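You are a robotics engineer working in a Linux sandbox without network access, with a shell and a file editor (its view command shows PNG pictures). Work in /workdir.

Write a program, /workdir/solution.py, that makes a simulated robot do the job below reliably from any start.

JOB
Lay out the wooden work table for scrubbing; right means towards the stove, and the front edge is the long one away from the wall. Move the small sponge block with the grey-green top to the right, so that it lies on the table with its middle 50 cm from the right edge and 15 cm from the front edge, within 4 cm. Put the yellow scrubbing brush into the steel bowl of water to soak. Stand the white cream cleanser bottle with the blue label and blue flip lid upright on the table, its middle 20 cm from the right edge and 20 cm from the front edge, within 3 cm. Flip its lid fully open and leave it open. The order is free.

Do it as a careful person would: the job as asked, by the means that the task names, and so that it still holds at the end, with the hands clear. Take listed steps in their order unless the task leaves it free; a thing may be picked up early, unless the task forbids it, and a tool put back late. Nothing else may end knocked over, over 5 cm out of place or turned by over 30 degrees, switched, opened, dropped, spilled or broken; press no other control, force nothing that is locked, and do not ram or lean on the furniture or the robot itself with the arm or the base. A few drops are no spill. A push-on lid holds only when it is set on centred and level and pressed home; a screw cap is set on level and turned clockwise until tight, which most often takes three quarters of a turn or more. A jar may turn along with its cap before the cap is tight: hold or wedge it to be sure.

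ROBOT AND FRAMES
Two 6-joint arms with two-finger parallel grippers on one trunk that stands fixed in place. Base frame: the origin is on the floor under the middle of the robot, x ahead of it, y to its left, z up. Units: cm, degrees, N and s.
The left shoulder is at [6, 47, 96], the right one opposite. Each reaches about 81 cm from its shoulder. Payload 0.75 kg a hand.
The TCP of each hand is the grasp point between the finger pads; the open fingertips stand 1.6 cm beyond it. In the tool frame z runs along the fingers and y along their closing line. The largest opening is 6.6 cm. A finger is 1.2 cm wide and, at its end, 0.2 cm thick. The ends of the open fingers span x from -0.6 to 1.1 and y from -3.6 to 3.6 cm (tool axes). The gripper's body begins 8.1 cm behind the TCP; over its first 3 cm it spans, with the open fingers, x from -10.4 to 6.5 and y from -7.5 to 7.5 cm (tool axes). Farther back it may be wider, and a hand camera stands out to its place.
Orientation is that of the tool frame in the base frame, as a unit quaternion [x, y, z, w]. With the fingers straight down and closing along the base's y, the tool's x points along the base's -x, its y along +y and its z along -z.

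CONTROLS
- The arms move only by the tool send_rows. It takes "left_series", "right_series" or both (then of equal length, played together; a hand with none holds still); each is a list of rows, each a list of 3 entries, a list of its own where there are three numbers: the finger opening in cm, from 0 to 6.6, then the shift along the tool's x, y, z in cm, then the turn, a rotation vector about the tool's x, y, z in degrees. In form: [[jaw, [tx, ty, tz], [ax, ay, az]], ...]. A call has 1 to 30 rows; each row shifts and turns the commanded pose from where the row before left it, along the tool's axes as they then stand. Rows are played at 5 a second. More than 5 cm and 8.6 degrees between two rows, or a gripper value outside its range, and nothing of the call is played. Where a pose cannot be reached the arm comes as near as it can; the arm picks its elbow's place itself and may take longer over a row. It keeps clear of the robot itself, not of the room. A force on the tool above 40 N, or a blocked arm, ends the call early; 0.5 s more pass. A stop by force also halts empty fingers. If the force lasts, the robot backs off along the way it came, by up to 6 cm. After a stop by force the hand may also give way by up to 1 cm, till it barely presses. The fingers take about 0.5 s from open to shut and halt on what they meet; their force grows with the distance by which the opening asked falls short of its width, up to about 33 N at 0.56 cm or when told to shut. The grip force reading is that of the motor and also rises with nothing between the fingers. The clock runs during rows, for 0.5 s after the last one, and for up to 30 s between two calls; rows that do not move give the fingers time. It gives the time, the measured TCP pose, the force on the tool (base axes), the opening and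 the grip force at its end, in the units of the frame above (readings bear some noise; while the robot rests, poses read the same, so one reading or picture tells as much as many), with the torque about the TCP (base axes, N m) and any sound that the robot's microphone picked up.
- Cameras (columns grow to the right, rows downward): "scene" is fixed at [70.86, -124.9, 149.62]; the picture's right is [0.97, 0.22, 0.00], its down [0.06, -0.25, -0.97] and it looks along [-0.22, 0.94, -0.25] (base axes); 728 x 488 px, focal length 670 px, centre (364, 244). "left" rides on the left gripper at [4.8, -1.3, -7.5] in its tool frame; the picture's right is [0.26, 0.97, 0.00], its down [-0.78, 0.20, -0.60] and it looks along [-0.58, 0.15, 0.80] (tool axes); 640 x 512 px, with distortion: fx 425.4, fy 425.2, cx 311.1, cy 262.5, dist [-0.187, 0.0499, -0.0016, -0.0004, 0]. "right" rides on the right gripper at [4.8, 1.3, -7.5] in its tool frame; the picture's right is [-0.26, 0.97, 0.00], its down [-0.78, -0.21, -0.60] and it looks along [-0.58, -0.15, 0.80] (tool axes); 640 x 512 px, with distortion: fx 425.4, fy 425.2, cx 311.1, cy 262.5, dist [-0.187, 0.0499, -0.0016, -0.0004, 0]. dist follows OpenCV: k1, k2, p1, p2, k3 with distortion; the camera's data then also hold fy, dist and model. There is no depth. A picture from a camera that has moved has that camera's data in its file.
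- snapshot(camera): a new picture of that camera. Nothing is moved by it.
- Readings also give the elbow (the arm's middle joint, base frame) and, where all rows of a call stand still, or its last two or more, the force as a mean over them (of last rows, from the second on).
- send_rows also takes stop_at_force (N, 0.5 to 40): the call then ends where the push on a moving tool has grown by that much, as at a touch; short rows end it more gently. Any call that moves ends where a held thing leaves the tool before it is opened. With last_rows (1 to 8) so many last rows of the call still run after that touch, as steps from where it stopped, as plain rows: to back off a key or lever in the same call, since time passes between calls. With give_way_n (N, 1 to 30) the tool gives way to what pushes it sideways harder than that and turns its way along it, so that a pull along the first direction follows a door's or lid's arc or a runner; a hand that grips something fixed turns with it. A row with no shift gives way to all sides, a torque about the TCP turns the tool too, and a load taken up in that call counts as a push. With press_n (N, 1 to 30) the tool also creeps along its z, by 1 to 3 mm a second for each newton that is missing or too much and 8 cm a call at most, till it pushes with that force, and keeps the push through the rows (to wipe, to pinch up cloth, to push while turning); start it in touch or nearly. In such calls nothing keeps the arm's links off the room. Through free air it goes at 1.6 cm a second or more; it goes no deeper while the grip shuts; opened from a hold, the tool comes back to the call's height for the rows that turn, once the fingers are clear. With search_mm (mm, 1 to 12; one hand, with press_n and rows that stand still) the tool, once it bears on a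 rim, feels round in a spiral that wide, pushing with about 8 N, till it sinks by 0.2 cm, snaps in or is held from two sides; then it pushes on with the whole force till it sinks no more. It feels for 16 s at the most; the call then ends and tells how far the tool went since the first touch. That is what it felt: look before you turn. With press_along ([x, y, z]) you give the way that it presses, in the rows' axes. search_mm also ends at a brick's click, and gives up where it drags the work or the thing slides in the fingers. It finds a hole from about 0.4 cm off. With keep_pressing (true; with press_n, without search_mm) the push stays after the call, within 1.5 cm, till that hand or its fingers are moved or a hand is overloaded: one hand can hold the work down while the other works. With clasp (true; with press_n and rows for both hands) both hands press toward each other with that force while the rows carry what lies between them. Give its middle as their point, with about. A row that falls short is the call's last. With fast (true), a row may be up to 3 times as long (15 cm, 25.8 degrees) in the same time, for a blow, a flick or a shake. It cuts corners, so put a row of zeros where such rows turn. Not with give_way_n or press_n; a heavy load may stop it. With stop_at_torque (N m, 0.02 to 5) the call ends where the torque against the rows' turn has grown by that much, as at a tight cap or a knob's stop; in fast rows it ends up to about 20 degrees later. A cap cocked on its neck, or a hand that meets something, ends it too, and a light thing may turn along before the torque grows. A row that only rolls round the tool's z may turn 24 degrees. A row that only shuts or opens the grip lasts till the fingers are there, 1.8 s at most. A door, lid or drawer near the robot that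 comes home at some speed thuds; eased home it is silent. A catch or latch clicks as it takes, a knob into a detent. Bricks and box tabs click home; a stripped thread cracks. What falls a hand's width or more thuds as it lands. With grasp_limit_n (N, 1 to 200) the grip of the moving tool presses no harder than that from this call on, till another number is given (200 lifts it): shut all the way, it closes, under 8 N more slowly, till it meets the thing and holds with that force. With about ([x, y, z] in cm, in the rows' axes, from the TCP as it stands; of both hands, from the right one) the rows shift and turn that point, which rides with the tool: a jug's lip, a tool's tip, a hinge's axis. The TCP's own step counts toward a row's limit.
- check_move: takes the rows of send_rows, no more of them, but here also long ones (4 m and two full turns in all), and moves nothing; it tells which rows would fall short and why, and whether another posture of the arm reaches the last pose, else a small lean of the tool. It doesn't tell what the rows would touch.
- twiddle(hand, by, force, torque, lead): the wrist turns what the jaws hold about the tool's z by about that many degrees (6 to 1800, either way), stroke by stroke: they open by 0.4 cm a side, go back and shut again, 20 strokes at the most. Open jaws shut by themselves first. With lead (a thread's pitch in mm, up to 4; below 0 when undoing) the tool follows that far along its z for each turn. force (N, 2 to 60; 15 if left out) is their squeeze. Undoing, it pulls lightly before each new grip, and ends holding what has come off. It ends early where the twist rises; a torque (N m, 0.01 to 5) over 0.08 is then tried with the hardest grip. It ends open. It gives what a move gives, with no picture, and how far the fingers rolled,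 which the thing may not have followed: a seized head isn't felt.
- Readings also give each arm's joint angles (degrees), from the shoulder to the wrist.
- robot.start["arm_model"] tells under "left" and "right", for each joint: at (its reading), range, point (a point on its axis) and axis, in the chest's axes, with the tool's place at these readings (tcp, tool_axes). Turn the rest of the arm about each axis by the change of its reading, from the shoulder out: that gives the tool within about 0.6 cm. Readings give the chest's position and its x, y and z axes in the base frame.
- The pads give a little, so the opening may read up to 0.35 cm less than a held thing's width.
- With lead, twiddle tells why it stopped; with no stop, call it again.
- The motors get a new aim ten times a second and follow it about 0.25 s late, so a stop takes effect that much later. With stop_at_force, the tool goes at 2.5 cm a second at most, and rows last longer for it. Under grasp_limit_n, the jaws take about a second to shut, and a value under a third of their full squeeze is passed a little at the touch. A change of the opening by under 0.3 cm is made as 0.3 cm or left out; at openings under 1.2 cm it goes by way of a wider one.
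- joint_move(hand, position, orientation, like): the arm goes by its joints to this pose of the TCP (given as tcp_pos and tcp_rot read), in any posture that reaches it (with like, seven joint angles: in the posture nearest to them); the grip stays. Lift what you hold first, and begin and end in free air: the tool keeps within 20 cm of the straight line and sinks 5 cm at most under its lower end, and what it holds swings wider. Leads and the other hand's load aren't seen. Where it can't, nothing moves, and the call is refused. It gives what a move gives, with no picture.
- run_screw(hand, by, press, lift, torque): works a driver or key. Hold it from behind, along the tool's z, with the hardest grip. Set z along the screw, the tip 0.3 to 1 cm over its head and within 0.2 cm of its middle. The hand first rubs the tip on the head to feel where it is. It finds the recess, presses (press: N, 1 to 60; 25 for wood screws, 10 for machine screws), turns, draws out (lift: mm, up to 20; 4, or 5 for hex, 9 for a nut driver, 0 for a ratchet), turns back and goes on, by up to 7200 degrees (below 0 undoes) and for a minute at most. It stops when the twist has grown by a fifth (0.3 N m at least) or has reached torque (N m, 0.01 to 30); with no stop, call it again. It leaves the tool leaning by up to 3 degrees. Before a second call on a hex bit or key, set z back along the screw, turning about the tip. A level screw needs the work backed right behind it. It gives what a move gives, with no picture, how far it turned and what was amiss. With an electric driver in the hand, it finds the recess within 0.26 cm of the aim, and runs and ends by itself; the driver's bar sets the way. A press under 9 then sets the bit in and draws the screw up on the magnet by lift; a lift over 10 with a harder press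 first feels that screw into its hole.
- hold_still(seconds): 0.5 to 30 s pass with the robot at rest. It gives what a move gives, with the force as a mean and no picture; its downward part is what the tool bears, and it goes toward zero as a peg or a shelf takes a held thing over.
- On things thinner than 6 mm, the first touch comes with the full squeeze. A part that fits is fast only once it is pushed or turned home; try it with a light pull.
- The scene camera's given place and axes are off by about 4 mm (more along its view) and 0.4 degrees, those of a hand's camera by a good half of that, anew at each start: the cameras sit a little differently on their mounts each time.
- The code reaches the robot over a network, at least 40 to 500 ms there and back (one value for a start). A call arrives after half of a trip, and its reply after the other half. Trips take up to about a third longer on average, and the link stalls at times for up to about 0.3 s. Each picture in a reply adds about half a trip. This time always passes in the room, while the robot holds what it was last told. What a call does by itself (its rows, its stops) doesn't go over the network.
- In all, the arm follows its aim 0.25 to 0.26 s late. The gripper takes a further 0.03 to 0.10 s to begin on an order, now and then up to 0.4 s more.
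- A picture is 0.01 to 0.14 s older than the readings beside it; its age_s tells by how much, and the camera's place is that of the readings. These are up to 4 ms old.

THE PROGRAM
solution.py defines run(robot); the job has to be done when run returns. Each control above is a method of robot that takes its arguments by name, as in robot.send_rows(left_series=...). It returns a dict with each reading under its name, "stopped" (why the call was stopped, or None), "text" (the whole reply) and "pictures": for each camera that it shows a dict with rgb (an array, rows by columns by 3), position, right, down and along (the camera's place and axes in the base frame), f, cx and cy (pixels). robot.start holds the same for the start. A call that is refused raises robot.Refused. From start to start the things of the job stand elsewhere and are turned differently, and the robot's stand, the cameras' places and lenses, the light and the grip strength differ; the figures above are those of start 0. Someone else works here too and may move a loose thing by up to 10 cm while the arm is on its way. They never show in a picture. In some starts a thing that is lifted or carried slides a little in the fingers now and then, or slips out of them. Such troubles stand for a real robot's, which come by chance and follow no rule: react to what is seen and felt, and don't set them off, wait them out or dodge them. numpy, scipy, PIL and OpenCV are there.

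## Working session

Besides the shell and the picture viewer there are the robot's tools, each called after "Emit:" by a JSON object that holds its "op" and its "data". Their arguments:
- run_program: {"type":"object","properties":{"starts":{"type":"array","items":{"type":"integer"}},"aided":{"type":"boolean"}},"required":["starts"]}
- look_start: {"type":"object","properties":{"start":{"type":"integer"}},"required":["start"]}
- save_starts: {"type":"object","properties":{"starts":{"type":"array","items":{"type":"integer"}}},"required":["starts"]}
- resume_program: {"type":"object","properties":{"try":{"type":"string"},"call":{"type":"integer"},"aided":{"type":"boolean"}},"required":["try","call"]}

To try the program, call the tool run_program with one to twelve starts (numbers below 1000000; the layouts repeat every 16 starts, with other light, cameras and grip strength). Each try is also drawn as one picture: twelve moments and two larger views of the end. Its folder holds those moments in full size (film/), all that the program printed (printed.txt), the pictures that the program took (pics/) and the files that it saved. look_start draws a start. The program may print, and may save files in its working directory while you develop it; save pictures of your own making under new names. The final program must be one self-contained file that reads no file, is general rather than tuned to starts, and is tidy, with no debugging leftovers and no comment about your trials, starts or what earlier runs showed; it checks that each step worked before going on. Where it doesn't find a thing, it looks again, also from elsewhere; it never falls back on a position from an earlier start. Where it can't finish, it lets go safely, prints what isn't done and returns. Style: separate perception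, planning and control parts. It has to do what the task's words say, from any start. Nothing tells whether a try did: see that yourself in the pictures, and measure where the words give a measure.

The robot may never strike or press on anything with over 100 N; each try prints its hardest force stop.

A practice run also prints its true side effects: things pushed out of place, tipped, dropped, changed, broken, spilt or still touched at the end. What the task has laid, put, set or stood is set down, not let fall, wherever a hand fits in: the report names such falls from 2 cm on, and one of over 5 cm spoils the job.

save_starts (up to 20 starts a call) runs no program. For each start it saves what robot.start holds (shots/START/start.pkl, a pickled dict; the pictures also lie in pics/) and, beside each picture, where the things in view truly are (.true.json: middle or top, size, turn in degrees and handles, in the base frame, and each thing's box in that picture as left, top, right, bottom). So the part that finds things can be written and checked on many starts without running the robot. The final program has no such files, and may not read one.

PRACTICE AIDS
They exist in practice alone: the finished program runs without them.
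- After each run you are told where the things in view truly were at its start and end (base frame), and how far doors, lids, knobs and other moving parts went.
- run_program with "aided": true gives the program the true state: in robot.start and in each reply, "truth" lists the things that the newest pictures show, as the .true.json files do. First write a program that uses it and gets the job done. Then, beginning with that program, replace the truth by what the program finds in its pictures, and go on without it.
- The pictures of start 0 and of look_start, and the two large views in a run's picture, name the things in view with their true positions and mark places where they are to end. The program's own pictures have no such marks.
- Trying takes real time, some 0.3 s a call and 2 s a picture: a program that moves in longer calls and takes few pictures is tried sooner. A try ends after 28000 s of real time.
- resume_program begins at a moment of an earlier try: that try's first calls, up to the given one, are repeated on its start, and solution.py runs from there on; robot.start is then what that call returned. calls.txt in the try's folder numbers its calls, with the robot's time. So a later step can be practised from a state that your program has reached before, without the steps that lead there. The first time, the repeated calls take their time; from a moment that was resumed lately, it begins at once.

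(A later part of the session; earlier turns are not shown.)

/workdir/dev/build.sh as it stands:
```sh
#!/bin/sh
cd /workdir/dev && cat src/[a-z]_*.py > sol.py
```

```bash
cd /workdir/runs; ls 029_start1021/pics | grep png | tr '\n' ' '; echo; ls 029_start1017/pics | grep png | tr '\n' ' '; echo; cat ../dev/mont.py; cat ../dev/mk.sh; cat ../dev/summ.sh
```

```text
000_left.png 000_right.png 000_scene.png 004_left.png 006_left.png 010_right.png 014_right.png 018_right.png 020_right.png 024_right.png 027_right.png 049_left.png 053_left.png 062_left.png 065_left.png 079_left.png 083_right.png 087_right.png 105_left.png 109_left.png 126_right.png 130_left.png 132_left.png 135_right.png 139_right.png 146_left.png 151_left.png 168_left.png 184_right.png 189_left.png 191_left.png 212_left.png 214_left.png 217_right.png 220_left.png 
000_left.png 000_right.png 000_scene.png 004_left.png 006_left.png 010_right.png 014_right.png 018_right.png 020_right.png 024_right.png 027_right.png 031_left.png 033_left.png 036_right.png 040_right.png 044_right.png 047_right.png 066_left.png 071_left.png 081_left.png 084_left.png 101_left.png 104_right.png 107_right.png 128_left.png 133_left.png 151_left.png 167_right.png 170_right.png 174_right.png 203_right.png 205_right.png 207_left.png 209_left.png 213_left.png 215_left.png 237_left.png 240_left.png 242_right.png 244_left.png 
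import sys,glob
from util import *
# usage: mont.py run cols scale name...
run=sorted(glob.glob(f'/workdir/runs/{sys.argv[1]}*'),key=len)[0]; cols=int(sys.argv[2]); sc=float(sys.argv[3])
ims=[]
for n in sys.argv[4:]:
    for f in sorted(glob.glob(f'{run}/pics/{n}*.png')) or sorted(glob.glob(f'{run}/{n}*.png')):
        im=np.array(Image.open(f).convert('RGB')); cv2.putText(im,f.split('/')[-1][:-4],(5,20),0,0.7,(0,255,0),2); ims.append(im)
montage(ims,cols,'/workdir/pics/a.png',sc)
#!/bin/sh
cd /workdir/dev && ./build.sh && cat sol.py hooks.py > ../solution.py
#!/bin/bash
cd /workdir/runs
for d in $1_*; do echo "$d flips: $(grep -c push_up $d/log.txt) carries: $(grep -c '== carry_bottle' $d/log.txt) sponge: $(grep -c '== move_sponge' $d/log.txt) brush: $(grep -c '== soak_brush' $d/log.txt) | $(grep 'bottle_stands \(True\|False \[\)' $d/log.txt | sed 's/.*bottle_stands//' | tr '\n' ' ') | $(grep SOUND $d/log.txt | cut -c1-60 | tr '\n' ' ')"; done
grep -H -A1 TROUBLE $1_*/log.txt | cut -c1-170
```

```bash
cd /workdir/dev; python mont.py 029_start1021 3 0.7 105_left 109_left 126_right 130_left 146_left 151_left 168_left 184_right 217_right; cp ../pics/a.png ../pics/r1021.png; python mont.py 029_start1017 3 0.7 128_left 133_left 151_left 167_right 170_right 174_right 203_right 205_right 242_right; cp ../pics/a.png ../pics/r1017.png; cat hooks.py
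```

```text
# ---------------- development hooks (not part of the final program) ----------------
import time as _time, traceback as _tb
np.set_printoptions(precision=1, suppress=True, linewidth=200)
_MAXT, _MAXN = 5, 420
_T, _N, _LOG = {}, [0], open('log.txt', 'w', buffering=1)
_NAMES = {'brush': 'scrubbing brush', 'sponge': 'white scrub sponge', 'bowl': 'steel mixing bowl', 'bottle': 'cream cleanser'}
def _p(*a): print(f'[{_N[0]}]', *a, file=_LOG)
def _truth(name):
    t = _T.get(_NAMES[name]); lid = _T.get('cream cleanser flip lid')
    return '' if not t else f"true {t['centre']} {t.get('yaw','')} tilt {t.get('tilt','')}" + (f" lid {lid['now']}" if name == 'bottle' and lid else '')
def _rpy(T): return f"{T[:3,3]} h{heading_of(T[:,0]):.0f} t{tilt_of(T):.0f}"
class _Robot:
    def __init__(s, r):
        s.r, s.start, s.Refused = r, r.start, r.Refused; s._t(r.start)
    def _t(s, rep):
        for t in rep.get('truth', []) or []: _T[t['name']] = t
    def __getattr__(s, name):
        def call(**kw):
            if _N[0] > _MAXN: raise _Cut()
            rep = getattr(s.r, name)(**kw); _N[0] += 1; s._t(rep)
            if rep.get('stopped'): _p('STOP', rep['stopped'][:150]); print('stop', _N[0], rep['stopped'][15:75])
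            for l in rep['text'].split('\n'):
                if 'sound' in l.lower() or 'heard' in l.lower(): _p('SOUND', l)
            return rep
        return call
def _overlay(view, layers, s, tag):
    im = view.rgb.copy(); old = view.skew; view.set_skew(s.skew)
    for c, parts in layers.items():
        e = view.edges(c).astype(int); im[e[:, 1], e[:, 0]] = (0, 255, 0)
    for parts in layers.values():
        b = border(view.draw([apply(s.pose, p) for p in parts])); im[b[:, 1], b[:, 0]] = (255, 0, 0)
    view.set_skew(old); cv2.putText(im, f'{s.score:.2f}', (5, 45), 0, 0.7, (0, 255, 0), 2)
    _K[0] += 1; cv2.imwrite(f'o{_N[0]:03d}_{tag}_{_K[0]}.png', im[..., ::-1])
_depth, _K = [0], [0]
def _name(layers): return {'yellow': 'brush', 'green': 'sponge', 'grey or yellow': 'bowl', 'blue': 'bottle'}[next(iter(layers))]
def _wrap_see(fn, layers_of):
    def f(view, *a, **k):
        _depth[0] += 1
        try: out = fn(view, *a, **k)
        finally: _depth[0] -= 1
        if _depth[0] == 0:
            s = out[0] if isinstance(out, tuple) else out; layers = layers_of(out, *a); n = _name(layers)
            if s.score == 0: pass
            else:
                _p(fn.__name__, n, f'{s.score:.2f}', _rpy(s.pose), out[1] if isinstance(out, tuple) else '', 'skew', rotation_vector(s.skew), _truth(n)); _overlay(view, layers, s, n)
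        return out
    return f
fit = _wrap_see(fit, lambda o, kind, *a: kind.layers)
_confirm = Job.confirm
def _cf(s, arm, thing, view):
    _depth[0] += 1; before = thing.pose
    try: _confirm(s, arm, thing, view)
    finally:
        _depth[0] -= 1; old = view.skew
        if thing.pose is not before: view.set_skew(arm.skew)
        g = Sighting(thing.pose, match(view, thing.kind, thing.pose), view.skew); view.set_skew(old); n = thing.kind.name
        _p('confirm', n, f'{g.score:.2f}', _rpy(g.pose), 'skew', rotation_vector(g.skew), _truth(n)); _overlay(view, thing.kind.layers, g, n)
Job.confirm = _cf
detect = _wrap_see(detect, lambda o, kind, *a: kind.layers)
read_cap = _wrap_see(read_cap, lambda o, *a: {'blue': [COLLAR] + lid_parts(o[1])})
def _wrap(name, show):
    fn = globals()[name]
    def f(*a, **k):
        t = _time.process_time(); out = fn(*a, **k); _p(name, show(out, *a), f'({_time.process_time()-t:.1f}s)'); return out
    globals()[name] = f
def _g(T): return f"at {T[:3,3]} head {heading_of(T[:,2]):.0f} pitch {np.degrees(np.arcsin(-T[2,2])):.0f} x {T[:3,0]}"
_wrap('find_corner', lambda o, *a: None if o is None else _rpy(o))
_wrap('peeking', lambda o, side, view, tool, above, *a: f"{o[:3,3]-above[:3,3]} {separation(o,above)[1]:.0f}")
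_bp = best_pick
_hs = handover_spots
def handover_spots(*a):
    global best_pick
    w, best_pick = best_pick, _bp
    try: return _hs(*a)
    finally: best_pick = w
_wrap('best_pick', lambda o, side, pose, *a: f"{side} {o[0]:.2f} " + ('' if o[1] is None else f"{_g(pose@o[1])} -> {_g(o[2]@o[1])}"))
_wrap('brush_in', lambda o, *a: o)
_wrap('pivot_before_sweep', lambda o, *a: o)
find_near = _wrap_see(find_near, lambda o, kind, *a: kind.layers)
_wrap('route', lambda o, side, a, b, room, pts: None if o is None else f"{side} to {b[:3,3]} n{len(o)} gap {room.clearance(o,pts):.1f} zmax {max(p[2,3] for p in o):.0f}")
def _wrap_arm(name):
    fn = getattr(Arm, name)
    def f(s, *a, **k):
        try: return fn(s, *a, **k)
        finally:
            T = a[0] if name == 'move' else a[0][-1] if name == 'follow' else None
            if name == 'follow' and len(a[0]) == 1: return
            _p('   ', s.side, name, s.pose[:3, 3], '' if T is None else f"err {(s.pose-T)[:3,3]}", f"q {joints_for(s.side,s.pose).round()[1:5]} w {s.width}")
    setattr(Arm, name, f)
for _n in ('move', 'close', 'open', 'rest', 'push_up', '_realign', 'lower'): _wrap_arm(_n)
_init = Trouble.__init__
_TR = [0]
class _Cut(Exception): pass
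def _ti(s, *a):
    _p('TROUBLE', *a); _init(s, *a); _TR[0] += 1
    if _TR[0] > _MAXT: raise _Cut()
Trouble.__init__ = _ti
def _wrap_job(name):
    fn = getattr(Job, name)
    def f(s, *a, **k):
        _p('==', name)
        out = fn(s, *a, **k)
        if out is not None: _p('==', name, out, s.bottle_miss if name == 'bottle_stands' else '')
        return out
    setattr(Job, name, f)
for _n in ('brush_soaks', 'soak_brush', 'hand_brush_over', 'bowl_stayed', 'lid_is_open', 'bottle_stands', 'stand_bottle', 'carry_bottle', 'flip_lid', 'sponge_lies', 'move_sponge', 'recover'): _wrap_job(_n)
_run = run
def run(robot):
    t = _time.process_time()
    try: _run(_Robot(robot))
    except _Cut: print('CUT OFF at call', _N[0])
    _p('cpu', _time.process_time() - t)
```

View /workdir/pics/r1021.png

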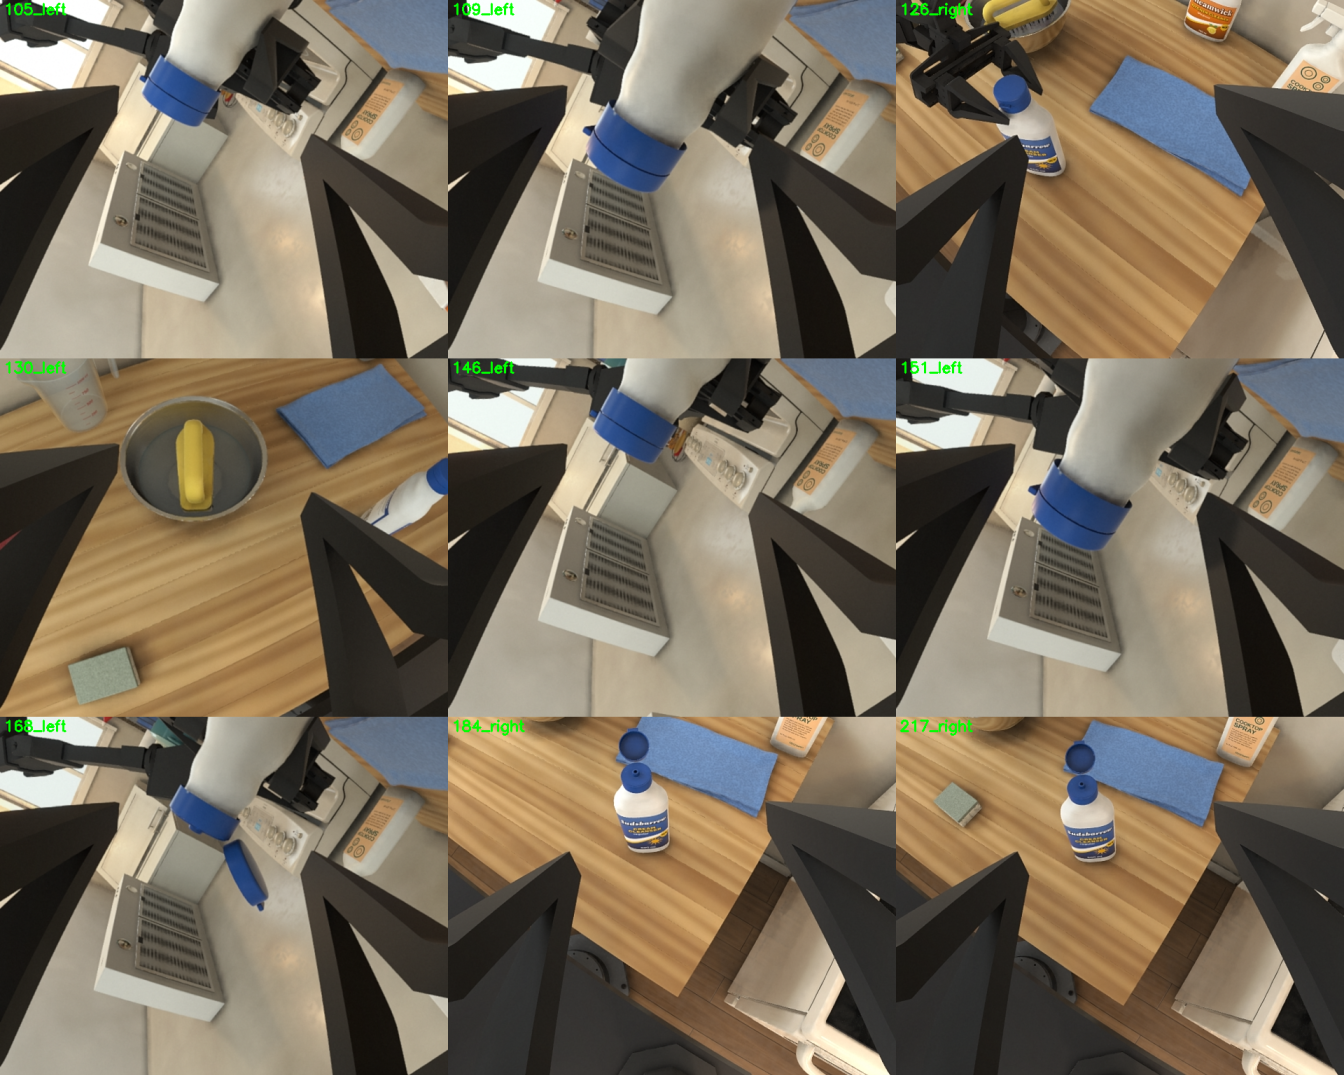

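View /workdir/pics/r1017.png

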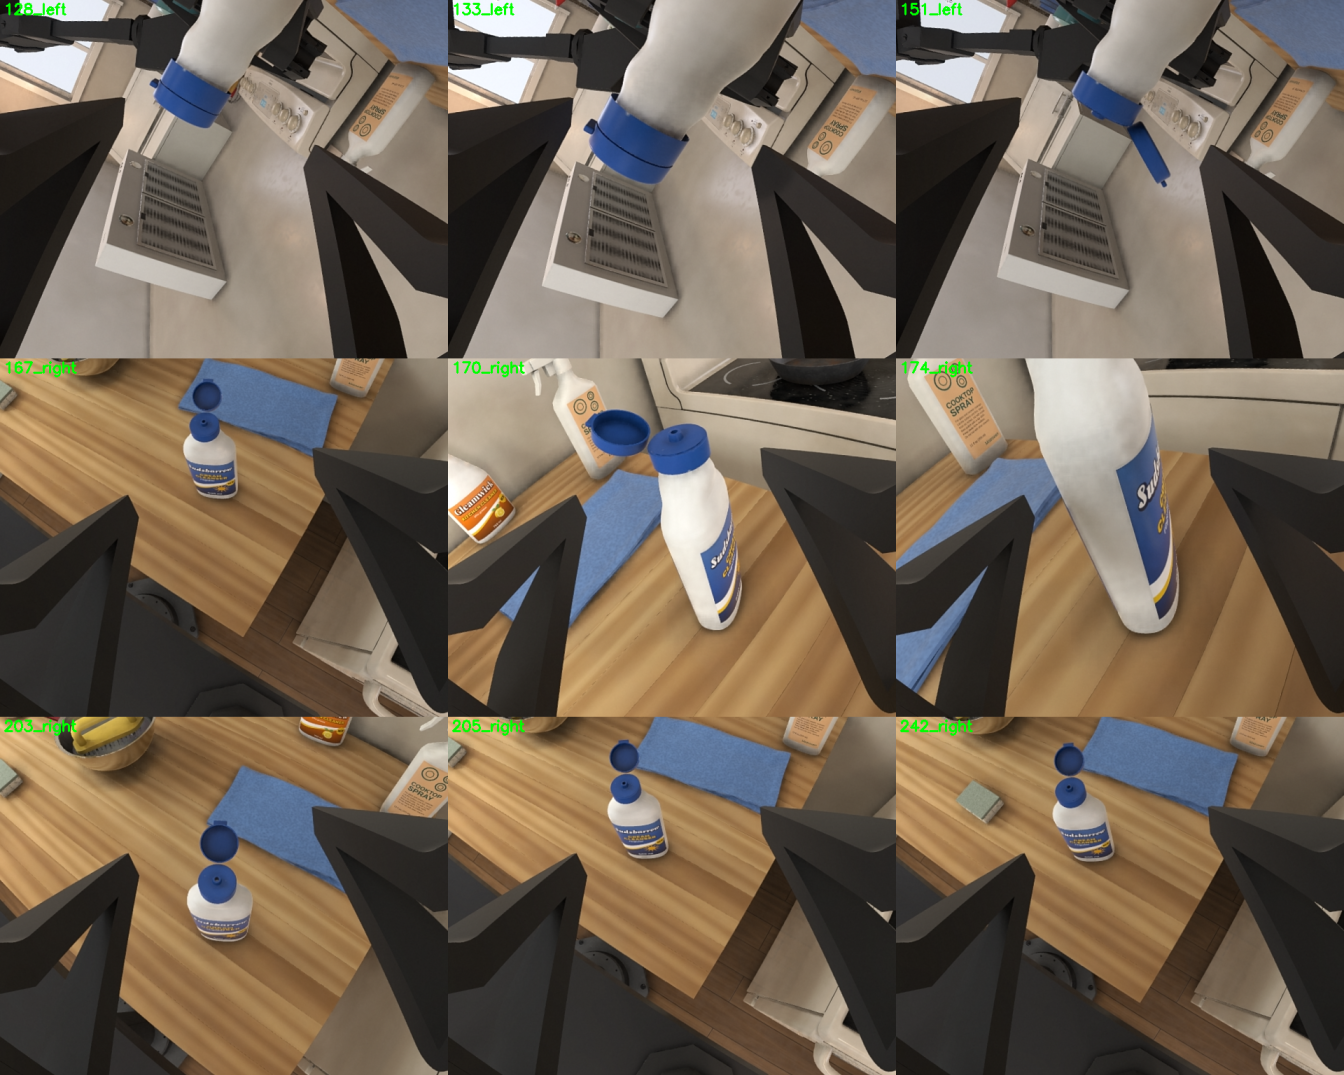

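```bash
cd /workdir/dev; rm -rf old/src_029; cp -r src old/src_029; cp sol.py old/sol_029.py; ./mk.sh; md5sum ../solution.py
```

```text
daf3d13617c0f3b5a6d4a9c8690d0325  ../solution.py
```

Emit:
{"op": "run_program", "data": {"starts": [1021,1017], "aided": true}}

```text
start 1021: the program ran to its end; ended at 307 s after 152 calls; force stops 0; side effects: none; picture: runs/030_start1021/film.png
truly, at the start (base frame, cm): white scrub sponge middle [41.0, 48.5, 91.4]; scrubbing brush middle [38.7, -14.8, 94.2], turned 36.0 degrees; steel mixing bowl middle [64.8, 23.1, 95.0], turned 128.0 degrees; cream cleanser middle [53.6, -0.1, 100.3], turned -90.0 degrees; cream cleanser flip lid middle [53.6, -0.1, 111.0], turned to -0.0 degrees (shut 0.0, open 150.0)
truly, at the end (base frame, cm): white scrub sponge middle [40.3, 13.1, 91.4]; scrubbing brush middle [64.9, 23.1, 97.7], turned -22.0 degrees; steel mixing bowl middle [64.8, 23.1, 95.0], turned 128.0 degrees; cream cleanser middle [43.6, -17.8, 100.3], turned -44.0 degrees; cream cleanser flip lid middle [46.4, -14.9, 111.4], turned to 150.0 degrees (shut 0.0, open 150.0)
truly, parts that move: cream cleanser flip lid turns from 0 (shut) to 150 (open) degrees: -0 at the start, -0 to 150 on the way, 150 at the end; cooktop spray trigger turns from 0 (shut) to 24 (open) degrees: -0 at the start, -0 to -0 on the way, -0 at the end; right table drawer slides from 0 (shut) to 360 (open) mm: 0 at the start, 0 to 0 on the way, 0 at the end; kitchen cleaner spray bottle trigger turns from 0 (shut) to 20 (open) degrees: -0 at the start, -0 to -0 on the way, -0 at the end
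The table is laid out.

start 1017: the program ran to its end; ended at 388 s after 179 calls; force stops 0; side effects: none; picture: runs/030_start1017/film.png
truly, at the start (base frame, cm): white scrub sponge middle [41.0, 48.5, 91.4]; work table top [61.0, 23.5, 90.0], turned -90.0 degrees; scrubbing brush middle [31.1, -24.3, 94.2], turned 5.0 degrees; steel mixing bowl middle [62.2, 27.7, 95.0], turned 3.0 degrees; cream cleanser middle [46.8, -1.4, 100.3], turned -90.0 degrees; cream cleanser flip lid middle [46.8, -1.4, 111.0], turned to -0.0 degrees (shut 0.0, open 150.0); left table drawer middle [48.2, 50.5, 76.7], slid to 0.0 (shut 0.0, open 36.0)
truly, at the end (base frame, cm): white scrub sponge middle [40.3, 12.5, 91.4]; work table top [61.0, 23.5, 90.0], turned -90.0 degrees; scrubbing brush middle [62.4, 27.7, 97.6], turned -22.0 degrees; steel mixing bowl middle [62.2, 27.7, 95.0], turned 3.0 degrees; cream cleanser middle [43.9, -16.1, 100.3], turned -54.0 degrees; left table drawer middle [48.2, 50.5, 76.7], slid to 0.0 (shut 0.0, open 36.0)
truly, parts that move: cream cleanser flip lid turns from 0 (shut) to 150 (open) degrees: -0 at the start, -0 to 150 on the way, 150 at the end; left table drawer slides from 0 (shut) to 360 (open) mm: 0 at the start, 0 to 0 on the way, 0 at the end; cooktop spray trigger turns from 0 (shut) to 24 (open) degrees: -0 at the start, -0 to -0 on the way, -0 at the end; right table drawer slides from 0 (shut) to 360 (open) mm: 0 at the start, 0 to 0 on the way, 0 at the end
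The table is laid out.
```

```bash
cd /workdir; cat > solution.py <<'EOF'
def run(robot):
    print(robot.start["text"][:1500])
    for t in robot.start.get("truth", []) or []:
        if "cleanser" in t["name"]: print(t)
    for cam in ("left", "scene"):
        r = robot.snapshot(camera=cam)
        for t in r.get("truth", []) or []:
            if "cleanser" in t["name"]: print(t)
EOF
grep -n -A45 'flip_lid' runs/030_start1021/log.txt | cut -c1-200 | head -60
```

```text
87:[85] == flip_lid
88-[85] route left to [ 44.2   5.9 110.3] n29 gap 4.5 zmax 116 (0.0s)
89-[86] == lid_is_open
90-[87] read_cap bottle 0.97 [43.8 -2.7 89. ] h30 t1 0 skew [-0.6  0.7 -0.2] true [44.3, -2.5, 100.3] -60.0 tilt 1 lid -0.0
91-[87] == lid_is_open False 
92-[90]     left move [ 43.4   1.8 108.3] err [ 0.1  0.1 -0.2] q [ 19.  89. -89.  47.] w 6.59
93-[90] == lid_is_open
94-[91] read_cap bottle 0.97 [43.5 -2.8 89.3] h20 t1 0 skew [-1.5  0.9 -1.1] true [44.4, -2.5, 100.3] -60.0 tilt 1 lid -0.0
95-[91] == lid_is_open False 
96-[94]     left move [ 43.6  -3.  107.6] err [ 0.1 -0.1 -0.2] q [ 25.  81. -88.  41.] w 6.59
97-[96]     left push_up [ 45.6  -2.7 110.6]  q [ 26.  72. -78.  44.] w 6.59
98-[99]     left move [ 50.2  -2.4 115.4] err [-0.1 -0.1 -0.1] q [ 34.  50. -68.  52.] w 6.59
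99-[100]     left move [ 49.4   6.3 117.2] err [-0.1 -0.  -0.1] q [ 21.  68. -74.  58.] w 6.59
100-[101]     left move [ 42.8   5.9 109.6] err [-0.   0.  -0.1] q [ 13.  96. -88.  50.] w 6.59
101-[102]     right open [ 44.9  -3.2 103.5]  q [39. 68. 83. 79.] w 6.59
102-[103]     right close [ 44.9  -3.2 103.5]  q [39. 68. 83. 79.] w 4.61
103-[104]     right rest [ 44.9  -3.2 103.5]  q [39. 68. 83. 79.] w 4.61
104-[104] == lid_is_open
105-[105] read_cap bottle 0.89 [44.4 -3.6 89.2] h20 t3 150 skew [-0.9  2.6 -0.7] true [44.5, -2.6, 100.3] -61.0 tilt 0 lid 150.0
106-[105] == lid_is_open True 
107-[105] route left to [ 30.  47. 116.] n28 gap 4.5 zmax 116 (0.0s)
108-[106] == carry_bottle
109-[106] pivot_before_sweep 0 (0.2s)
110-[107]     right rest [ 44.9  -3.2 103.5]  q [39. 67. 83. 79.] w 4.61
111-[116]     right rest [ 43.9 -18.2 103.7]  q [ 37.  66.  67. 109.] w 4.51
112-[116]     right lower [ 43.9 -18.2 103.7]  q [ 37.  66.  67. 109.] w 4.51
113-[117]     right open [ 43.9 -18.2 103.7]  q [ 37.  66.  67. 109.] w 6.59
114-[118]     right move [ 49.6 -24.9 105.9] err [ 0.3 -0.  -0.6] q [ 49.  41.  71. 121.] w 6.59
115-[118] == bottle_stands
116-[118] route right to [ 29.7 -33.9 133.7] n57 gap 3.9 zmax 134 (0.0s)
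117-[120] confirm bottle 0.83 [ 43.9 -18.3  90.6] h44 t0 skew [-0.8 -1.5 -1.2] true [43.6, -17.8, 100.3] -44.0 tilt 0 lid 150.0
118-[120] find_corner [ 24.7 -38.2  90. ] h0 t0 (0.0s)
119-[120] == bottle_stands True [-0.8 -0.2  0.6]
120-[120] == sponge_lies
121-[120] == sponge_lies False 
122-[120] == move_sponge
123-[120] best_pick left 1.00 at [42.2 48.1 92.3] head -71 pitch 90 x [-0.1 -1.   0. ] -> at [39.6 11.9 92.2] head 86 pitch 90 x [-0.1 -1.  -0. ] (0.0s)
124-[120] route right to [ 30. -47. 116.] n45 gap 4.5 zmax 134 (0.0s)
125-[121] route left to [ 41.7  40.6 104.2] n29 gap 4.5 zmax 117 (0.0s)
126-[123] confirm sponge 0.99 [41.9 48.2 90.3] h85 t0 skew [-0.2  0.1  1.2] true [41.0, 48.5, 91.4]  tilt 
127-[124]     left move [41.8 48.2 96.1] err [-0.1  0.  -0.4] q [  3. 106.   0.  72.] w 6.59
128-[125] fit sponge 0.99 [41.5 48.3 90.2] h84 t0  skew [-0.1  0.1  1.4] true [41.0, 48.5, 91.4]  tilt 
129-[127]     left move [41.3 48.3 96.4] err [-0.2  0.  -0. ] q [  1. 107.  -0.  71.] w 6.59
130-[128]     left move [43.5 48.1 96.5] err [ 0.1  0.1 -0.1] q [ 22.  82.   3. 101.] w 6.59
131-[129]     left move [43.3 48.  93.4] err [-0.2 -0.  -0.4] q [23. 86.  3. 96.] w 6.59
132-[130]     left move [41.1 48.4 93.5] err [-0.1  0.1 -0.3] q [19. 92.  4. 94.] w 6.59
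```

Emit:
{"op": "resume_program", "data": {"try": "029_start1021", "call": 96, "aided": true}}

```text
start 1021: the program ran to its end; ended at 191 s after 2 calls; force stops 1, the hardest at 40 N; side effects: cream is still touched; picture: runs/031_start1021/film.png
truly, at the start (base frame, cm): white scrub sponge middle [41.0, 48.5, 91.4]; scrubbing brush middle [38.7, -14.8, 94.2], turned 36.0 degrees; steel mixing bowl middle [64.8, 23.1, 95.0], turned 128.0 degrees; cream cleanser middle [53.6, -0.1, 100.3], turned -90.0 degrees; cream cleanser flip lid middle [53.6, -0.1, 111.0], turned to -0.0 degrees (shut 0.0, open 150.0)
truly, at the end (base frame, cm): white scrub sponge middle [41.0, 48.5, 91.4]; scrubbing brush middle [64.9, 22.9, 97.7], turned -22.0 degrees; steel mixing bowl middle [64.9, 23.0, 95.0], turned 128.0 degrees; cream cleanser middle [44.1, -2.1, 100.3], turned -62.0 degrees; cream cleanser flip lid middle [43.9, -2.3, 111.1], turned to -0.0 degrees (shut 0.0, open 150.0); blue microfiber cloth middle [67.7, -15.9, 90.6], its own corners [[61.2, -33.3, 90.3], [62.5, -33.2, 91.0], [58.1, -1.3, 90.9], [57.9, -1.2, 90.3]], 52% lying open; cooktop spray trigger middle [81.9, -26.2, 111.1], turned to -0.0 degrees (shut 0.0, open 24.0)
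truly, parts that move: cream cleanser flip lid turns from 0 (shut) to 150 (open) degrees: -0 at the start, -0 to -0 on the way, -0 at the end; cooktop spray trigger turns from 0 (shut) to 24 (open) degrees: -0 at the start, -0 to -0 on the way, -0 at the end; kitchen cleaner spray bottle trigger turns from 0 (shut) to 20 (open) degrees: -0 at the start, -0 to -0 on the way, -0 at the end
t: 191.2
left_tcp_pos: [44.24, -1.71, 107.67]
left_tcp_rot: [0.452, 0.65, -0.457, 0.406]
left_ft_force: [-10.8, 11.3, -2.5]
left_moment: [-0.18, 0.14, -0.33]
left_gripper_width: 6.59
left_finger_force: 0.1
left_joint angles: [39.4, 24.1, 0.0, 81.8, 85.4, 42.3, -84.1]
left_elbow: [19.7, 35.8, 120.99]
right_tcp_pos: [44.34, -2.56, 105.34]
right_tcp_rot: [0.414, 0.626, 0.385, -0.537]
right_ft_force: [-3.6, -0.2, -0.2]
right_moment: [-0.01, 0.02, -0.26]
right_gripper_width: 4.51
right_finger_force: 21.0
right_joint angles: [29.7, 38.6, 0.0, 66.6, 85.3, 79.7, 73.6]
right_elbow: [26.29, -35.4, 115.7]
left joints allow a turn about the tool's z of: [90.0, -260.0]
chest position: [0.01, 0.0, 96.01]
chest axes: [[1.0, 0.0, 0.0], [0.0, 1.0, 0.0], [0.0, 0.0, 1.0]]
stops so far: 1, the hardest at 40 N
stopped in row 3 (left hand): the force on the tool passed its limit at 40 N (the readings are from after the stop) (hand on the other arm); the commanded pose is now the measured one
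{'name': 'cream cleanser', 'centre': [44.1, -2.1, 100.3], 'size': [8.0, 4.6, 20.5], 'yaw': -62.0, 'tilt': 1, 'foot_top_z': [90.0, 110.6]}
{'name': 'cream cleanser flip lid', 'centre': [43.9, -2.3, 111.1], 'handles': [[42.0, -3.3, 110.7]], 'moves': 'turns', 'axis': [-0.47, 0.88, 0.0], 'pivot': [45.7, -1.3, 110.7], 'now': -0.0, 'shut_open': [0.0, 150.0]}
{'name': 'cream cleanser', 'centre': [44.1, -2.1, 100.3], 'size': [8.0, 4.6, 20.5], 'yaw': -62.0, 'tilt': 1, 'foot_top_z': [90.0, 110.6]}
{'name': 'cream cleanser flip lid', 'centre': [43.9, -2.3, 111.1], 'handles': [[42.0, -3.3, 110.7]], 'moves': 'turns', 'axis': [-0.47, 0.88, 0.0], 'pivot': [45.7, -1.3, 110.7], 'now': -0.0, 'shut_open': [0.0, 150.0]}
{'name': 'cream cleanser', 'centre': [44.1, -2.1, 100.3], 'size': [8.0, 4.6, 20.5], 'yaw': -62.0, 'tilt': 1, 'foot_top_z': [90.0, 110.6]}
{'name': 'cream cleanser flip lid', 'centre': [43.9, -2.3, 111.1], 'handles': [[42.0, -3.3, 110.7]], 'moves': 'turns', 'axis': [-0.47, 0.88, 0.0], 'pivot': [45.7, -1.3, 110.7], 'now': -0.0, 'shut_open': [0.0, 150.0]}
```

```bash
cd /workdir; cat > solution.py <<'EOF'
def run(robot):
    print("\n".join(l for l in robot.start["text"].split("\n") if l.startswith(("t:", "right", "stop"))))
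    r = robot.snapshot(camera="right")
    for t in r.get("truth", []) or []:
        if t["name"] == "cream cleanser": print(t)
EOF
sed -n 60,87p runs/030_start1021/log.txt | cut -c1-200; sed -n 62,86p runs/029_start1021/calls.txt; for r in 022 023; do grep -h -B3 '== flip_lid' runs/${r}_*/log.txt | grep 'right lower' | awk '{print $6,$7}' | tr -d ']q' | tr '\n' ' '; done; echo; grep -h 'other arm' runs/*/log.txt | cut -c1-220 | head; grep -l 'other arm' runs/*/log.txt
```

```text
[56]     left move [ 61.4  24.2 103.6] err [-0.  -0.1  0. ] q [22. 74.  0. 42.] w 2.26
[60]     left rest [ 61.1  24.2 100.9]  q [22. 78.  0. 39.] w 2.26
[60]     left lower [ 61.1  24.2 100.9]  q [22. 78.  0. 39.] w 2.26
[61]     left open [ 61.   24.2 100.8]  q [22. 78.  0. 38.] w 6.59
[62]     left move [ 57.   25.9 105.6] err [-0.  -0.1 -0.7] q [13. 83.  0. 44.] w 6.59
[62] == brush_soaks
[62] route left to [ 49.   29.2 126. ] n48 gap 3.3 zmax 126 (0.0s)
[64] confirm bowl 0.83 [65.  22.9 91.4] h-0 t0 skew [-2.1  2.5  1.2] true [64.8, 23.1, 95.0] 128.0 tilt 0
[64] brush_in True (0.0s)
[64] == brush_soaks True 
[64] == bottle_stands
[64] == bottle_stands False None
[64] == stand_bottle
[64] route left to [ 30.  47. 116.] n47 gap 4.5 zmax 126 (0.0s)
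[65] route right to [ 51.4 -12.3 114.6] n31 gap 4.5 zmax 116 (0.0s)
[67] confirm bottle 0.92 [54.  -0.8 90.9] h-1 t0 skew [-1.7 -1.  -0.5] true [53.6, -0.1, 100.3] -90.0 tilt 0 lid -0.0
[69]     right move [ 53.   -7.  104.1] err [ 0.2  0.1 -0.4] q [31. 82. 96. 54.] w 6.58
[70] fit bottle 0.91 [54.2 -0.7 90.9] h-1 t0  skew [-1.8 -1.2 -0.5] true [53.6, -0.1, 100.3] -90.0 tilt 0 lid -0.0
[71]     right move [ 53.   -7.  104.7] err [-0.1 -0.   0.2] q [30. 81. 95. 55.] w 6.58
[74]     right move [ 54.3  -0.8 103.3] err [ 0.1 -0.  -0.1] q [40. 68. 94. 49.] w 6.58
[75]     right close [ 54.1  -0.8 103.4]  q [39. 69. 94. 49.] w 4.62
[76]     right rest [ 54.1  -0.8 103.4]  q [39. 69. 94. 49.] w 4.62
[76] == carry_bottle
[76] pivot_before_sweep 0 (0.2s)
[77]     right rest [ 54.1  -0.8 103.3]  q [39. 69. 94. 49.] w 4.62
[85]     right rest [ 44.7  -3.1 103.5]  q [39. 68. 83. 79.] w 4.62
[85]     right lower [ 44.7  -3.1 103.5]  q [39. 68. 83. 79.] w 4.62
[85] == flip_lid
62 133.5 s send_rows
63 138.7 s send_rows
64 138.7 s snapshot
65 144.5 s send_rows
66 148.7 s send_rows
67 148.7 s snapshot
68 153.1 s send_rows
69 154.0 s send_rows
70 154.8 s send_rows
71 154.8 s snapshot
72 156.5 s send_rows
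73 158.5 s send_rows
74 159.9 s send_rows
75 160.7 s send_rows
76 162.2 s send_rows
77 163.2 s send_rows
78 164.2 s send_rows
79 166.4 s send_rows
80 168.8 s send_rows
81 169.9 s send_rows
82 170.7 s send_rows
83 171.5 s send_rows
84 172.2 s send_rows
85 175.8 s send_rows
86 175.8 s snapshot
-2.9 102.1 -3.1 105. -3.1 102.3 -2.9 102.9 -3.1 102.7 -3.3 103.2 -3.1 103. -3. 101.7 -3.3 103.1 -3.2 102.2 -3. 102.8 -3.2 103. -3.2 104.2 -3.1 103.5 -2.9 104.1 -2.8 102. -3.1 101.2 -3.3 105. -3.1 102.6 -3.1 102.6 -3.1 103.3 -3.1 103.8 -3.2 103.2 -3.2 101.8 
```

Emit:
{"op": "resume_program", "data": {"try": "029_start1021", "call": 75, "aided": true}}

```text
start 1021: the program ran to its end; ended at 161 s after 1 calls; force stops 0; side effects: none; picture: runs/032_start1021/film.png
truly, at the start (base frame, cm): white scrub sponge middle [41.0, 48.5, 91.4]; scrubbing brush middle [38.7, -14.8, 94.2], turned 36.0 degrees; steel mixing bowl middle [64.8, 23.1, 95.0], turned 128.0 degrees; cream cleanser middle [53.6, -0.1, 100.3], turned -90.0 degrees; cream cleanser flip lid middle [53.6, -0.1, 111.0], turned to -0.0 degrees (shut 0.0, open 150.0)
truly, at the end (base frame, cm): white scrub sponge middle [41.0, 48.5, 91.4]; scrubbing brush middle [64.9, 22.9, 97.7], turned -22.0 degrees; steel mixing bowl middle [64.9, 23.0, 95.0], turned 128.0 degrees; cream cleanser middle [53.6, -0.1, 100.3], turned -90.0 degrees; cream cleanser flip lid middle [53.6, -0.1, 111.0], turned to -0.0 degrees (shut 0.0, open 150.0); blue microfiber cloth middle [67.7, -15.9, 90.6], its own corners [[61.2, -33.3, 90.3], [62.5, -33.2, 91.0], [58.1, -1.3, 90.9], [57.9, -1.2, 90.3]], 52% lying open; cooktop spray trigger middle [81.9, -26.2, 111.1], turned to -0.0 degrees (shut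 0.0, open 24.0); kitchen cleaner spray bottle middle [93.0, -7.0, 103.5], turned -82.0 degrees; kitchen cleaner spray bottle trigger middle [92.5, -3.4, 112.5], turned to -0.0 degrees (shut 0.0, open 20.0); cooktop spray bottle middle [82.4, -30.4, 102.2], turned -84.0 degrees
truly, parts that move: cream cleanser flip lid turns from 0 (shut) to 150 (open) degrees: -0 at the start, -0 to -0 on the way, -0 at the end; cooktop spray trigger turns from 0 (shut) to 24 (open) degrees: -0 at the start, -0 to -0 on the way, -0 at the end; kitchen cleaner spray bottle trigger turns from 0 (shut) to 20 (open) degrees: -0 at the start, -0 to -0 on the way, -0 at the end
t: 160.7
right_tcp_pos: [54.16, -0.67, 102.87]
right_tcp_rot: [0.585, 0.482, 0.491, -0.429]
right_ft_force: [19.7, 13.1, -3.3]
right_moment: [-0.24, -0.09, -0.4]
right_gripper_width: 6.59
right_finger_force: 0.0
right_joint angles: [30.8, 40.0, 0.0, 68.1, 94.4, 49.2, 74.9]
right_elbow: [26.49, -34.8, 115.2]
right joints allow a turn about the tool's z of: [100.0, -250.0]
{'name': 'cream cleanser', 'centre': [53.6, -0.1, 100.3], 'size': [8.0, 4.6, 20.5], 'yaw': -90.0, 'tilt': 0, 'foot_top_z': [90.0, 110.5]}
```

Emit:
{"op": "resume_program", "data": {"try": "029_start1017", "call": 171, "aided": true}}

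```text
start 1017: the program ran to its end; ended at 386 s after 1 calls; force stops 0; side effects: none; picture: runs/033_start1017/film.png
truly, at the start (base frame, cm): white scrub sponge middle [41.0, 48.5, 91.4]; work table top [61.0, 23.5, 90.0], turned -90.0 degrees; scrubbing brush middle [31.1, -24.3, 94.2], turned 5.0 degrees; steel mixing bowl middle [62.2, 27.7, 95.0], turned 3.0 degrees; cream cleanser middle [46.8, -1.4, 100.3], turned -90.0 degrees; cream cleanser flip lid middle [46.8, -1.4, 111.0], turned to -0.0 degrees (shut 0.0, open 150.0); left table drawer middle [48.2, 50.5, 76.7], slid to 0.0 (shut 0.0, open 36.0)
truly, at the end (base frame, cm): white scrub sponge middle [41.0, 48.5, 91.4]; work table top [61.0, 23.5, 90.0], turned -90.0 degrees; scrubbing brush middle [62.2, 27.8, 97.6], turned -22.0 degrees; steel mixing bowl middle [62.2, 27.7, 95.0], turned 3.0 degrees; cream cleanser middle [43.4, -15.9, 100.3], turned -58.0 degrees; cream cleanser flip lid middle [46.8, -13.8, 111.4], turned to 150.0 degrees (shut 0.0, open 150.0); left table drawer middle [48.2, 50.5, 76.7], slid to 0.0 (shut 0.0, open 36.0)
truly, parts that move: cream cleanser flip lid turns from 0 (shut) to 150 (open) degrees: -0 at the start, -0 to 150 on the way, 150 at the end; left table drawer slides from 0 (shut) to 360 (open) mm: 0 at the start, 0 to 0 on the way, 0 at the end; cooktop spray trigger turns from 0 (shut) to 24 (open) degrees: -0 at the start, -0 to -0 on the way, -0 at the end; right table drawer slides from 0 (shut) to 360 (open) mm: 0 at the start, 0 to 0 on the way, 0 at the end
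t: 385.5
right_tcp_pos: [40.32, -24.6, 129.9]
right_tcp_rot: [0.787, 0.403, 0.454, -0.109]
right_ft_force: [0.6, 1.7, -9.1]
right_moment: [0.08, -0.28, -0.09]
right_gripper_width: 6.57
right_finger_force: 0.1
right_joint angles: [28.2, -14.0, 0.0, 74.8, 11.3, 64.6, 154.4]
right_elbow: [4.7, -47.7, 126.5]
right joints allow a turn about the tool's z of: [20.0, -330.0]
{'name': 'cream cleanser', 'centre': [43.4, -15.9, 100.3], 'size': [8.0, 4.6, 20.5], 'yaw': -58.0, 'tilt': 0, 'foot_top_z': [90.0, 110.5]}
```

Emit:
{"op": "resume_program", "data": {"try": "029_start1017", "call": 162, "aided": true}}

```text
start 1017: the program ran to its end; ended at 367 s after 1 calls; force stops 0; side effects: none; picture: runs/034_start1017/film.png
truly, at the start (base frame, cm): white scrub sponge middle [41.0, 48.5, 91.4]; work table top [61.0, 23.5, 90.0], turned -90.0 degrees; scrubbing brush middle [31.1, -24.3, 94.2], turned 5.0 degrees; steel mixing bowl middle [62.2, 27.7, 95.0], turned 3.0 degrees; cream cleanser middle [46.8, -1.4, 100.3], turned -90.0 degrees; cream cleanser flip lid middle [46.8, -1.4, 111.0], turned to -0.0 degrees (shut 0.0, open 150.0); left table drawer middle [48.2, 50.5, 76.7], slid to 0.0 (shut 0.0, open 36.0)
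truly, at the end (base frame, cm): white scrub sponge middle [41.0, 48.5, 91.4]; scrubbing brush middle [62.2, 27.8, 97.6], turned -22.0 degrees; steel mixing bowl middle [62.2, 27.7, 95.0], turned 3.0 degrees; cream cleanser middle [43.5, -15.8, 100.3], turned -59.0 degrees; cream cleanser flip lid middle [46.9, -13.8, 111.4], turned to 150.0 degrees (shut 0.0, open 150.0); right table drawer middle [48.2, -3.5, 76.7], slid to 0.0 (shut 0.0, open 36.0); blue microfiber cloth middle [67.7, -15.9, 90.6], its own corners [[61.2, -33.3, 90.3], [62.5, -33.2, 91.0], [58.1, -1.3, 90.9], [57.9, -1.2, 90.3]], 52% lying open; left table drawer middle [48.2, 50.5, 76.7], slid to 0.0 (shut 0.0, open 36.0)
truly, parts that move: cream cleanser flip lid turns from 0 (shut) to 150 (open) degrees: -0 at the start, -0 to 150 on the way, 150 at the end; left table drawer slides from 0 (shut) to 360 (open) mm: 0 at the start, 0 to 0 on the way, 0 at the end; cooktop spray trigger turns from 0 (shut) to 24 (open) degrees: -0 at the start, -0 to -0 on the way, -0 at the end; right table drawer slides from 0 (shut) to 360 (open) mm: 0 at the start, 0 to 0 on the way, 0 at the end
t: 366.2
right_tcp_pos: [38.38, -10.22, 104.87]
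right_tcp_rot: [0.705, -0.324, 0.563, 0.284]
right_ft_force: [-9.2, -25.7, -2.4]
right_moment: [0.18, 0.14, 0.27]
right_gripper_width: 6.57
right_finger_force: 0.1
right_joint angles: [68.8, 47.0, 0.0, 49.1, -73.2, 117.9, -78.8]
right_elbow: [15.4, -22.8, 112.1]
right joints allow a turn about the tool's z of: [250.0, -90.0]
{'name': 'cream cleanser', 'centre': [43.5, -15.8, 100.3], 'size': [8.0, 4.6, 20.5], 'yaw': -59.0, 'tilt': 0, 'foot_top_z': [90.0, 110.5]}
```

Emit:
{"op": "resume_program", "data": {"try": "029_start1017", "call": 165, "aided": true}}

```text
start 1017: the program ran to its end; ended at 371 s after 1 calls; force stops 0; side effects: none; picture: runs/035_start1017/film.png
truly, at the start (base frame, cm): white scrub sponge middle [41.0, 48.5, 91.4]; work table top [61.0, 23.5, 90.0], turned -90.0 degrees; scrubbing brush middle [31.1, -24.3, 94.2], turned 5.0 degrees; steel mixing bowl middle [62.2, 27.7, 95.0], turned 3.0 degrees; cream cleanser middle [46.8, -1.4, 100.3], turned -90.0 degrees; cream cleanser flip lid middle [46.8, -1.4, 111.0], turned to -0.0 degrees (shut 0.0, open 150.0); left table drawer middle [48.2, 50.5, 76.7], slid to 0.0 (shut 0.0, open 36.0)
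truly, at the end (base frame, cm): white scrub sponge middle [41.0, 48.5, 91.4]; work table top [61.0, 23.5, 90.0], turned -90.0 degrees; scrubbing brush middle [62.2, 27.8, 97.6], turned -22.0 degrees; steel mixing bowl middle [62.2, 27.7, 95.0], turned 3.0 degrees; cream cleanser middle [43.5, -15.8, 100.3], turned -59.0 degrees; cream cleanser flip lid middle [46.9, -13.8, 111.4], turned to 150.0 degrees (shut 0.0, open 150.0); right table drawer middle [48.2, -3.5, 76.7], slid to 0.0 (shut 0.0, open 36.0); blue microfiber cloth middle [67.7, -15.9, 90.6], its own corners [[61.2, -33.3, 90.3], [62.5, -33.2, 91.0], [58.1, -1.3, 90.9], [57.9, -1.2, 90.3]], 52% lying open; left table drawer middle [48.2, 50.5, 76.7], slid to 0.0 (shut 0.0, open 36.0)
truly, parts that move: cream cleanser flip lid turns from 0 (shut) to 150 (open) degrees: -0 at the start, -0 to 150 on the way, 150 at the end; left table drawer slides from 0 (shut) to 360 (open) mm: 0 at the start, 0 to 0 on the way, 0 at the end; right table drawer slides from 0 (shut) to 360 (open) mm: 0 at the start, 0 to 0 on the way, 0 at the end
t: 370.0
right_tcp_pos: [33.35, -5.7, 103.37]
right_tcp_rot: [0.702, -0.301, 0.57, 0.304]
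right_ft_force: [9.1, 34.1, -1.8]
right_moment: [-0.09, -0.05, -0.18]
right_gripper_width: 6.57
right_finger_force: 0.1
right_joint angles: [75.2, 58.2, 0.0, 32.0, -78.2, 125.8, -87.8]
right_elbow: [13.3, -19.3, 106.7]
right hand out of reach, approached as far as the arm can: row 2 (row 2: joint 5 at its end (1 is at the shoulder); short by 1.1 cm and 1.0 degrees)
right joints allow a turn about the tool's z of: [260.0, -80.0]
{'name': 'cream cleanser', 'centre': [43.5, -15.8, 100.3], 'size': [8.0, 4.6, 20.5], 'yaw': -59.0, 'tilt': 0, 'foot_top_z': [90.0, 110.5]}
```

Emit:
{"op": "resume_program", "data": {"try": "029_start1017", "call": 167, "aided": true}}

```text
start 1017: the program ran to its end; ended at 373 s after 1 calls; force stops 0; side effects: none; picture: runs/036_start1017/film.png
truly, at the start (base frame, cm): white scrub sponge middle [41.0, 48.5, 91.4]; work table top [61.0, 23.5, 90.0], turned -90.0 degrees; scrubbing brush middle [31.1, -24.3, 94.2], turned 5.0 degrees; steel mixing bowl middle [62.2, 27.7, 95.0], turned 3.0 degrees; cream cleanser middle [46.8, -1.4, 100.3], turned -90.0 degrees; cream cleanser flip lid middle [46.8, -1.4, 111.0], turned to -0.0 degrees (shut 0.0, open 150.0); left table drawer middle [48.2, 50.5, 76.7], slid to 0.0 (shut 0.0, open 36.0)
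truly, at the end (base frame, cm): white scrub sponge middle [41.0, 48.5, 91.4]; work table top [61.0, 23.5, 90.0], turned -90.0 degrees; scrubbing brush middle [62.2, 27.8, 97.6], turned -22.0 degrees; steel mixing bowl middle [62.2, 27.7, 95.0], turned 3.0 degrees; cream cleanser middle [43.5, -15.8, 100.3], turned -59.0 degrees; cream cleanser flip lid middle [46.9, -13.8, 111.4], turned to 150.0 degrees (shut 0.0, open 150.0); right table drawer middle [48.2, -3.5, 76.7], slid to 0.0 (shut 0.0, open 36.0); blue microfiber cloth middle [67.7, -15.9, 90.6], its own corners [[61.2, -33.3, 90.3], [62.5, -33.2, 91.0], [58.1, -1.3, 90.9], [57.9, -1.2, 90.3]], 52% lying open; left table drawer middle [48.2, 50.5, 76.7], slid to 0.0 (shut 0.0, open 36.0)
truly, parts that move: cream cleanser flip lid turns from 0 (shut) to 150 (open) degrees: -0 at the start, -0 to 150 on the way, 150 at the end; left table drawer slides from 0 (shut) to 360 (open) mm: 0 at the start, 0 to 0 on the way, 0 at the end; right table drawer slides from 0 (shut) to 360 (open) mm: 0 at the start, 0 to 0 on the way, 0 at the end
t: 372.1
right_tcp_pos: [33.45, -5.67, 103.51]
right_tcp_rot: [0.7, -0.301, 0.572, 0.303]
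right_ft_force: [-7.3, -27.9, -1.4]
right_moment: [0.08, 0.14, 0.04]
right_gripper_width: 6.57
right_finger_force: 0.1
right_joint angles: [75.1, 58.2, 0.0, 31.8, -78.6, 125.7, -88.0]
right_elbow: [13.4, -19.3, 106.7]
right joints allow a turn about the tool's z of: [260.0, -80.0]
{'name': 'cream cleanser', 'centre': [43.5, -15.8, 100.3], 'size': [8.0, 4.6, 20.5], 'yaw': -59.0, 'tilt': 0, 'foot_top_z': [90.0, 110.5]}
```

Emit:
{"op": "resume_program", "data": {"try": "029_start1017", "call": 169, "aided": true}}

```text
start 1017: the program ran to its end; ended at 384 s after 1 calls; force stops 0; side effects: none; picture: runs/037_start1017/film.png
truly, at the start (base frame, cm): white scrub sponge middle [41.0, 48.5, 91.4]; work table top [61.0, 23.5, 90.0], turned -90.0 degrees; scrubbing brush middle [31.1, -24.3, 94.2], turned 5.0 degrees; steel mixing bowl middle [62.2, 27.7, 95.0], turned 3.0 degrees; cream cleanser middle [46.8, -1.4, 100.3], turned -90.0 degrees; cream cleanser flip lid middle [46.8, -1.4, 111.0], turned to -0.0 degrees (shut 0.0, open 150.0); left table drawer middle [48.2, 50.5, 76.7], slid to 0.0 (shut 0.0, open 36.0)
truly, at the end (base frame, cm): white scrub sponge middle [41.0, 48.5, 91.4]; work table top [61.0, 23.5, 90.0], turned -90.0 degrees; scrubbing brush middle [62.2, 27.8, 97.6], turned -22.0 degrees; steel mixing bowl middle [62.2, 27.7, 95.0], turned 3.0 degrees; cream cleanser middle [43.4, -15.9, 100.3], turned -58.0 degrees; cream cleanser flip lid middle [46.8, -13.8, 111.4], turned to 150.0 degrees (shut 0.0, open 150.0); cooktop spray trigger middle [81.9, -26.2, 111.1], turned to -0.0 degrees (shut 0.0, open 24.0); left table drawer middle [48.2, 50.5, 76.7], slid to 0.0 (shut 0.0, open 36.0)
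truly, parts that move: cream cleanser flip lid turns from 0 (shut) to 150 (open) degrees: -0 at the start, -0 to 150 on the way, 150 at the end; left table drawer slides from 0 (shut) to 360 (open) mm: 0 at the start, 0 to 0 on the way, 0 at the end; right table drawer slides from 0 (shut) to 360 (open) mm: 0 at the start, 0 to 0 on the way, 0 at the end; cooktop spray trigger turns from 0 (shut) to 24 (open) degrees: -0 at the start, -0 to -0 on the way, -0 at the end
t: 383.2
right_tcp_pos: [43.54, -23.81, 128.65]
right_tcp_rot: [0.787, 0.403, 0.454, -0.113]
right_ft_force: [-10.0, -6.7, -12.7]
right_moment: [-0.16, 0.37, 0.15]
right_gripper_width: 6.57
right_finger_force: 0.1
right_joint angles: [26.1, -9.2, 0.0, 72.9, 14.1, 62.2, 151.6]
right_elbow: [7.0, -46.5, 126.6]
right joints allow a turn about the tool's z of: [20.0, -320.0]
{'name': 'cream cleanser', 'centre': [43.4, -15.9, 100.3], 'size': [8.0, 4.6, 20.5], 'yaw': -58.0, 'tilt': 0, 'foot_top_z': [90.0, 110.5]}
```

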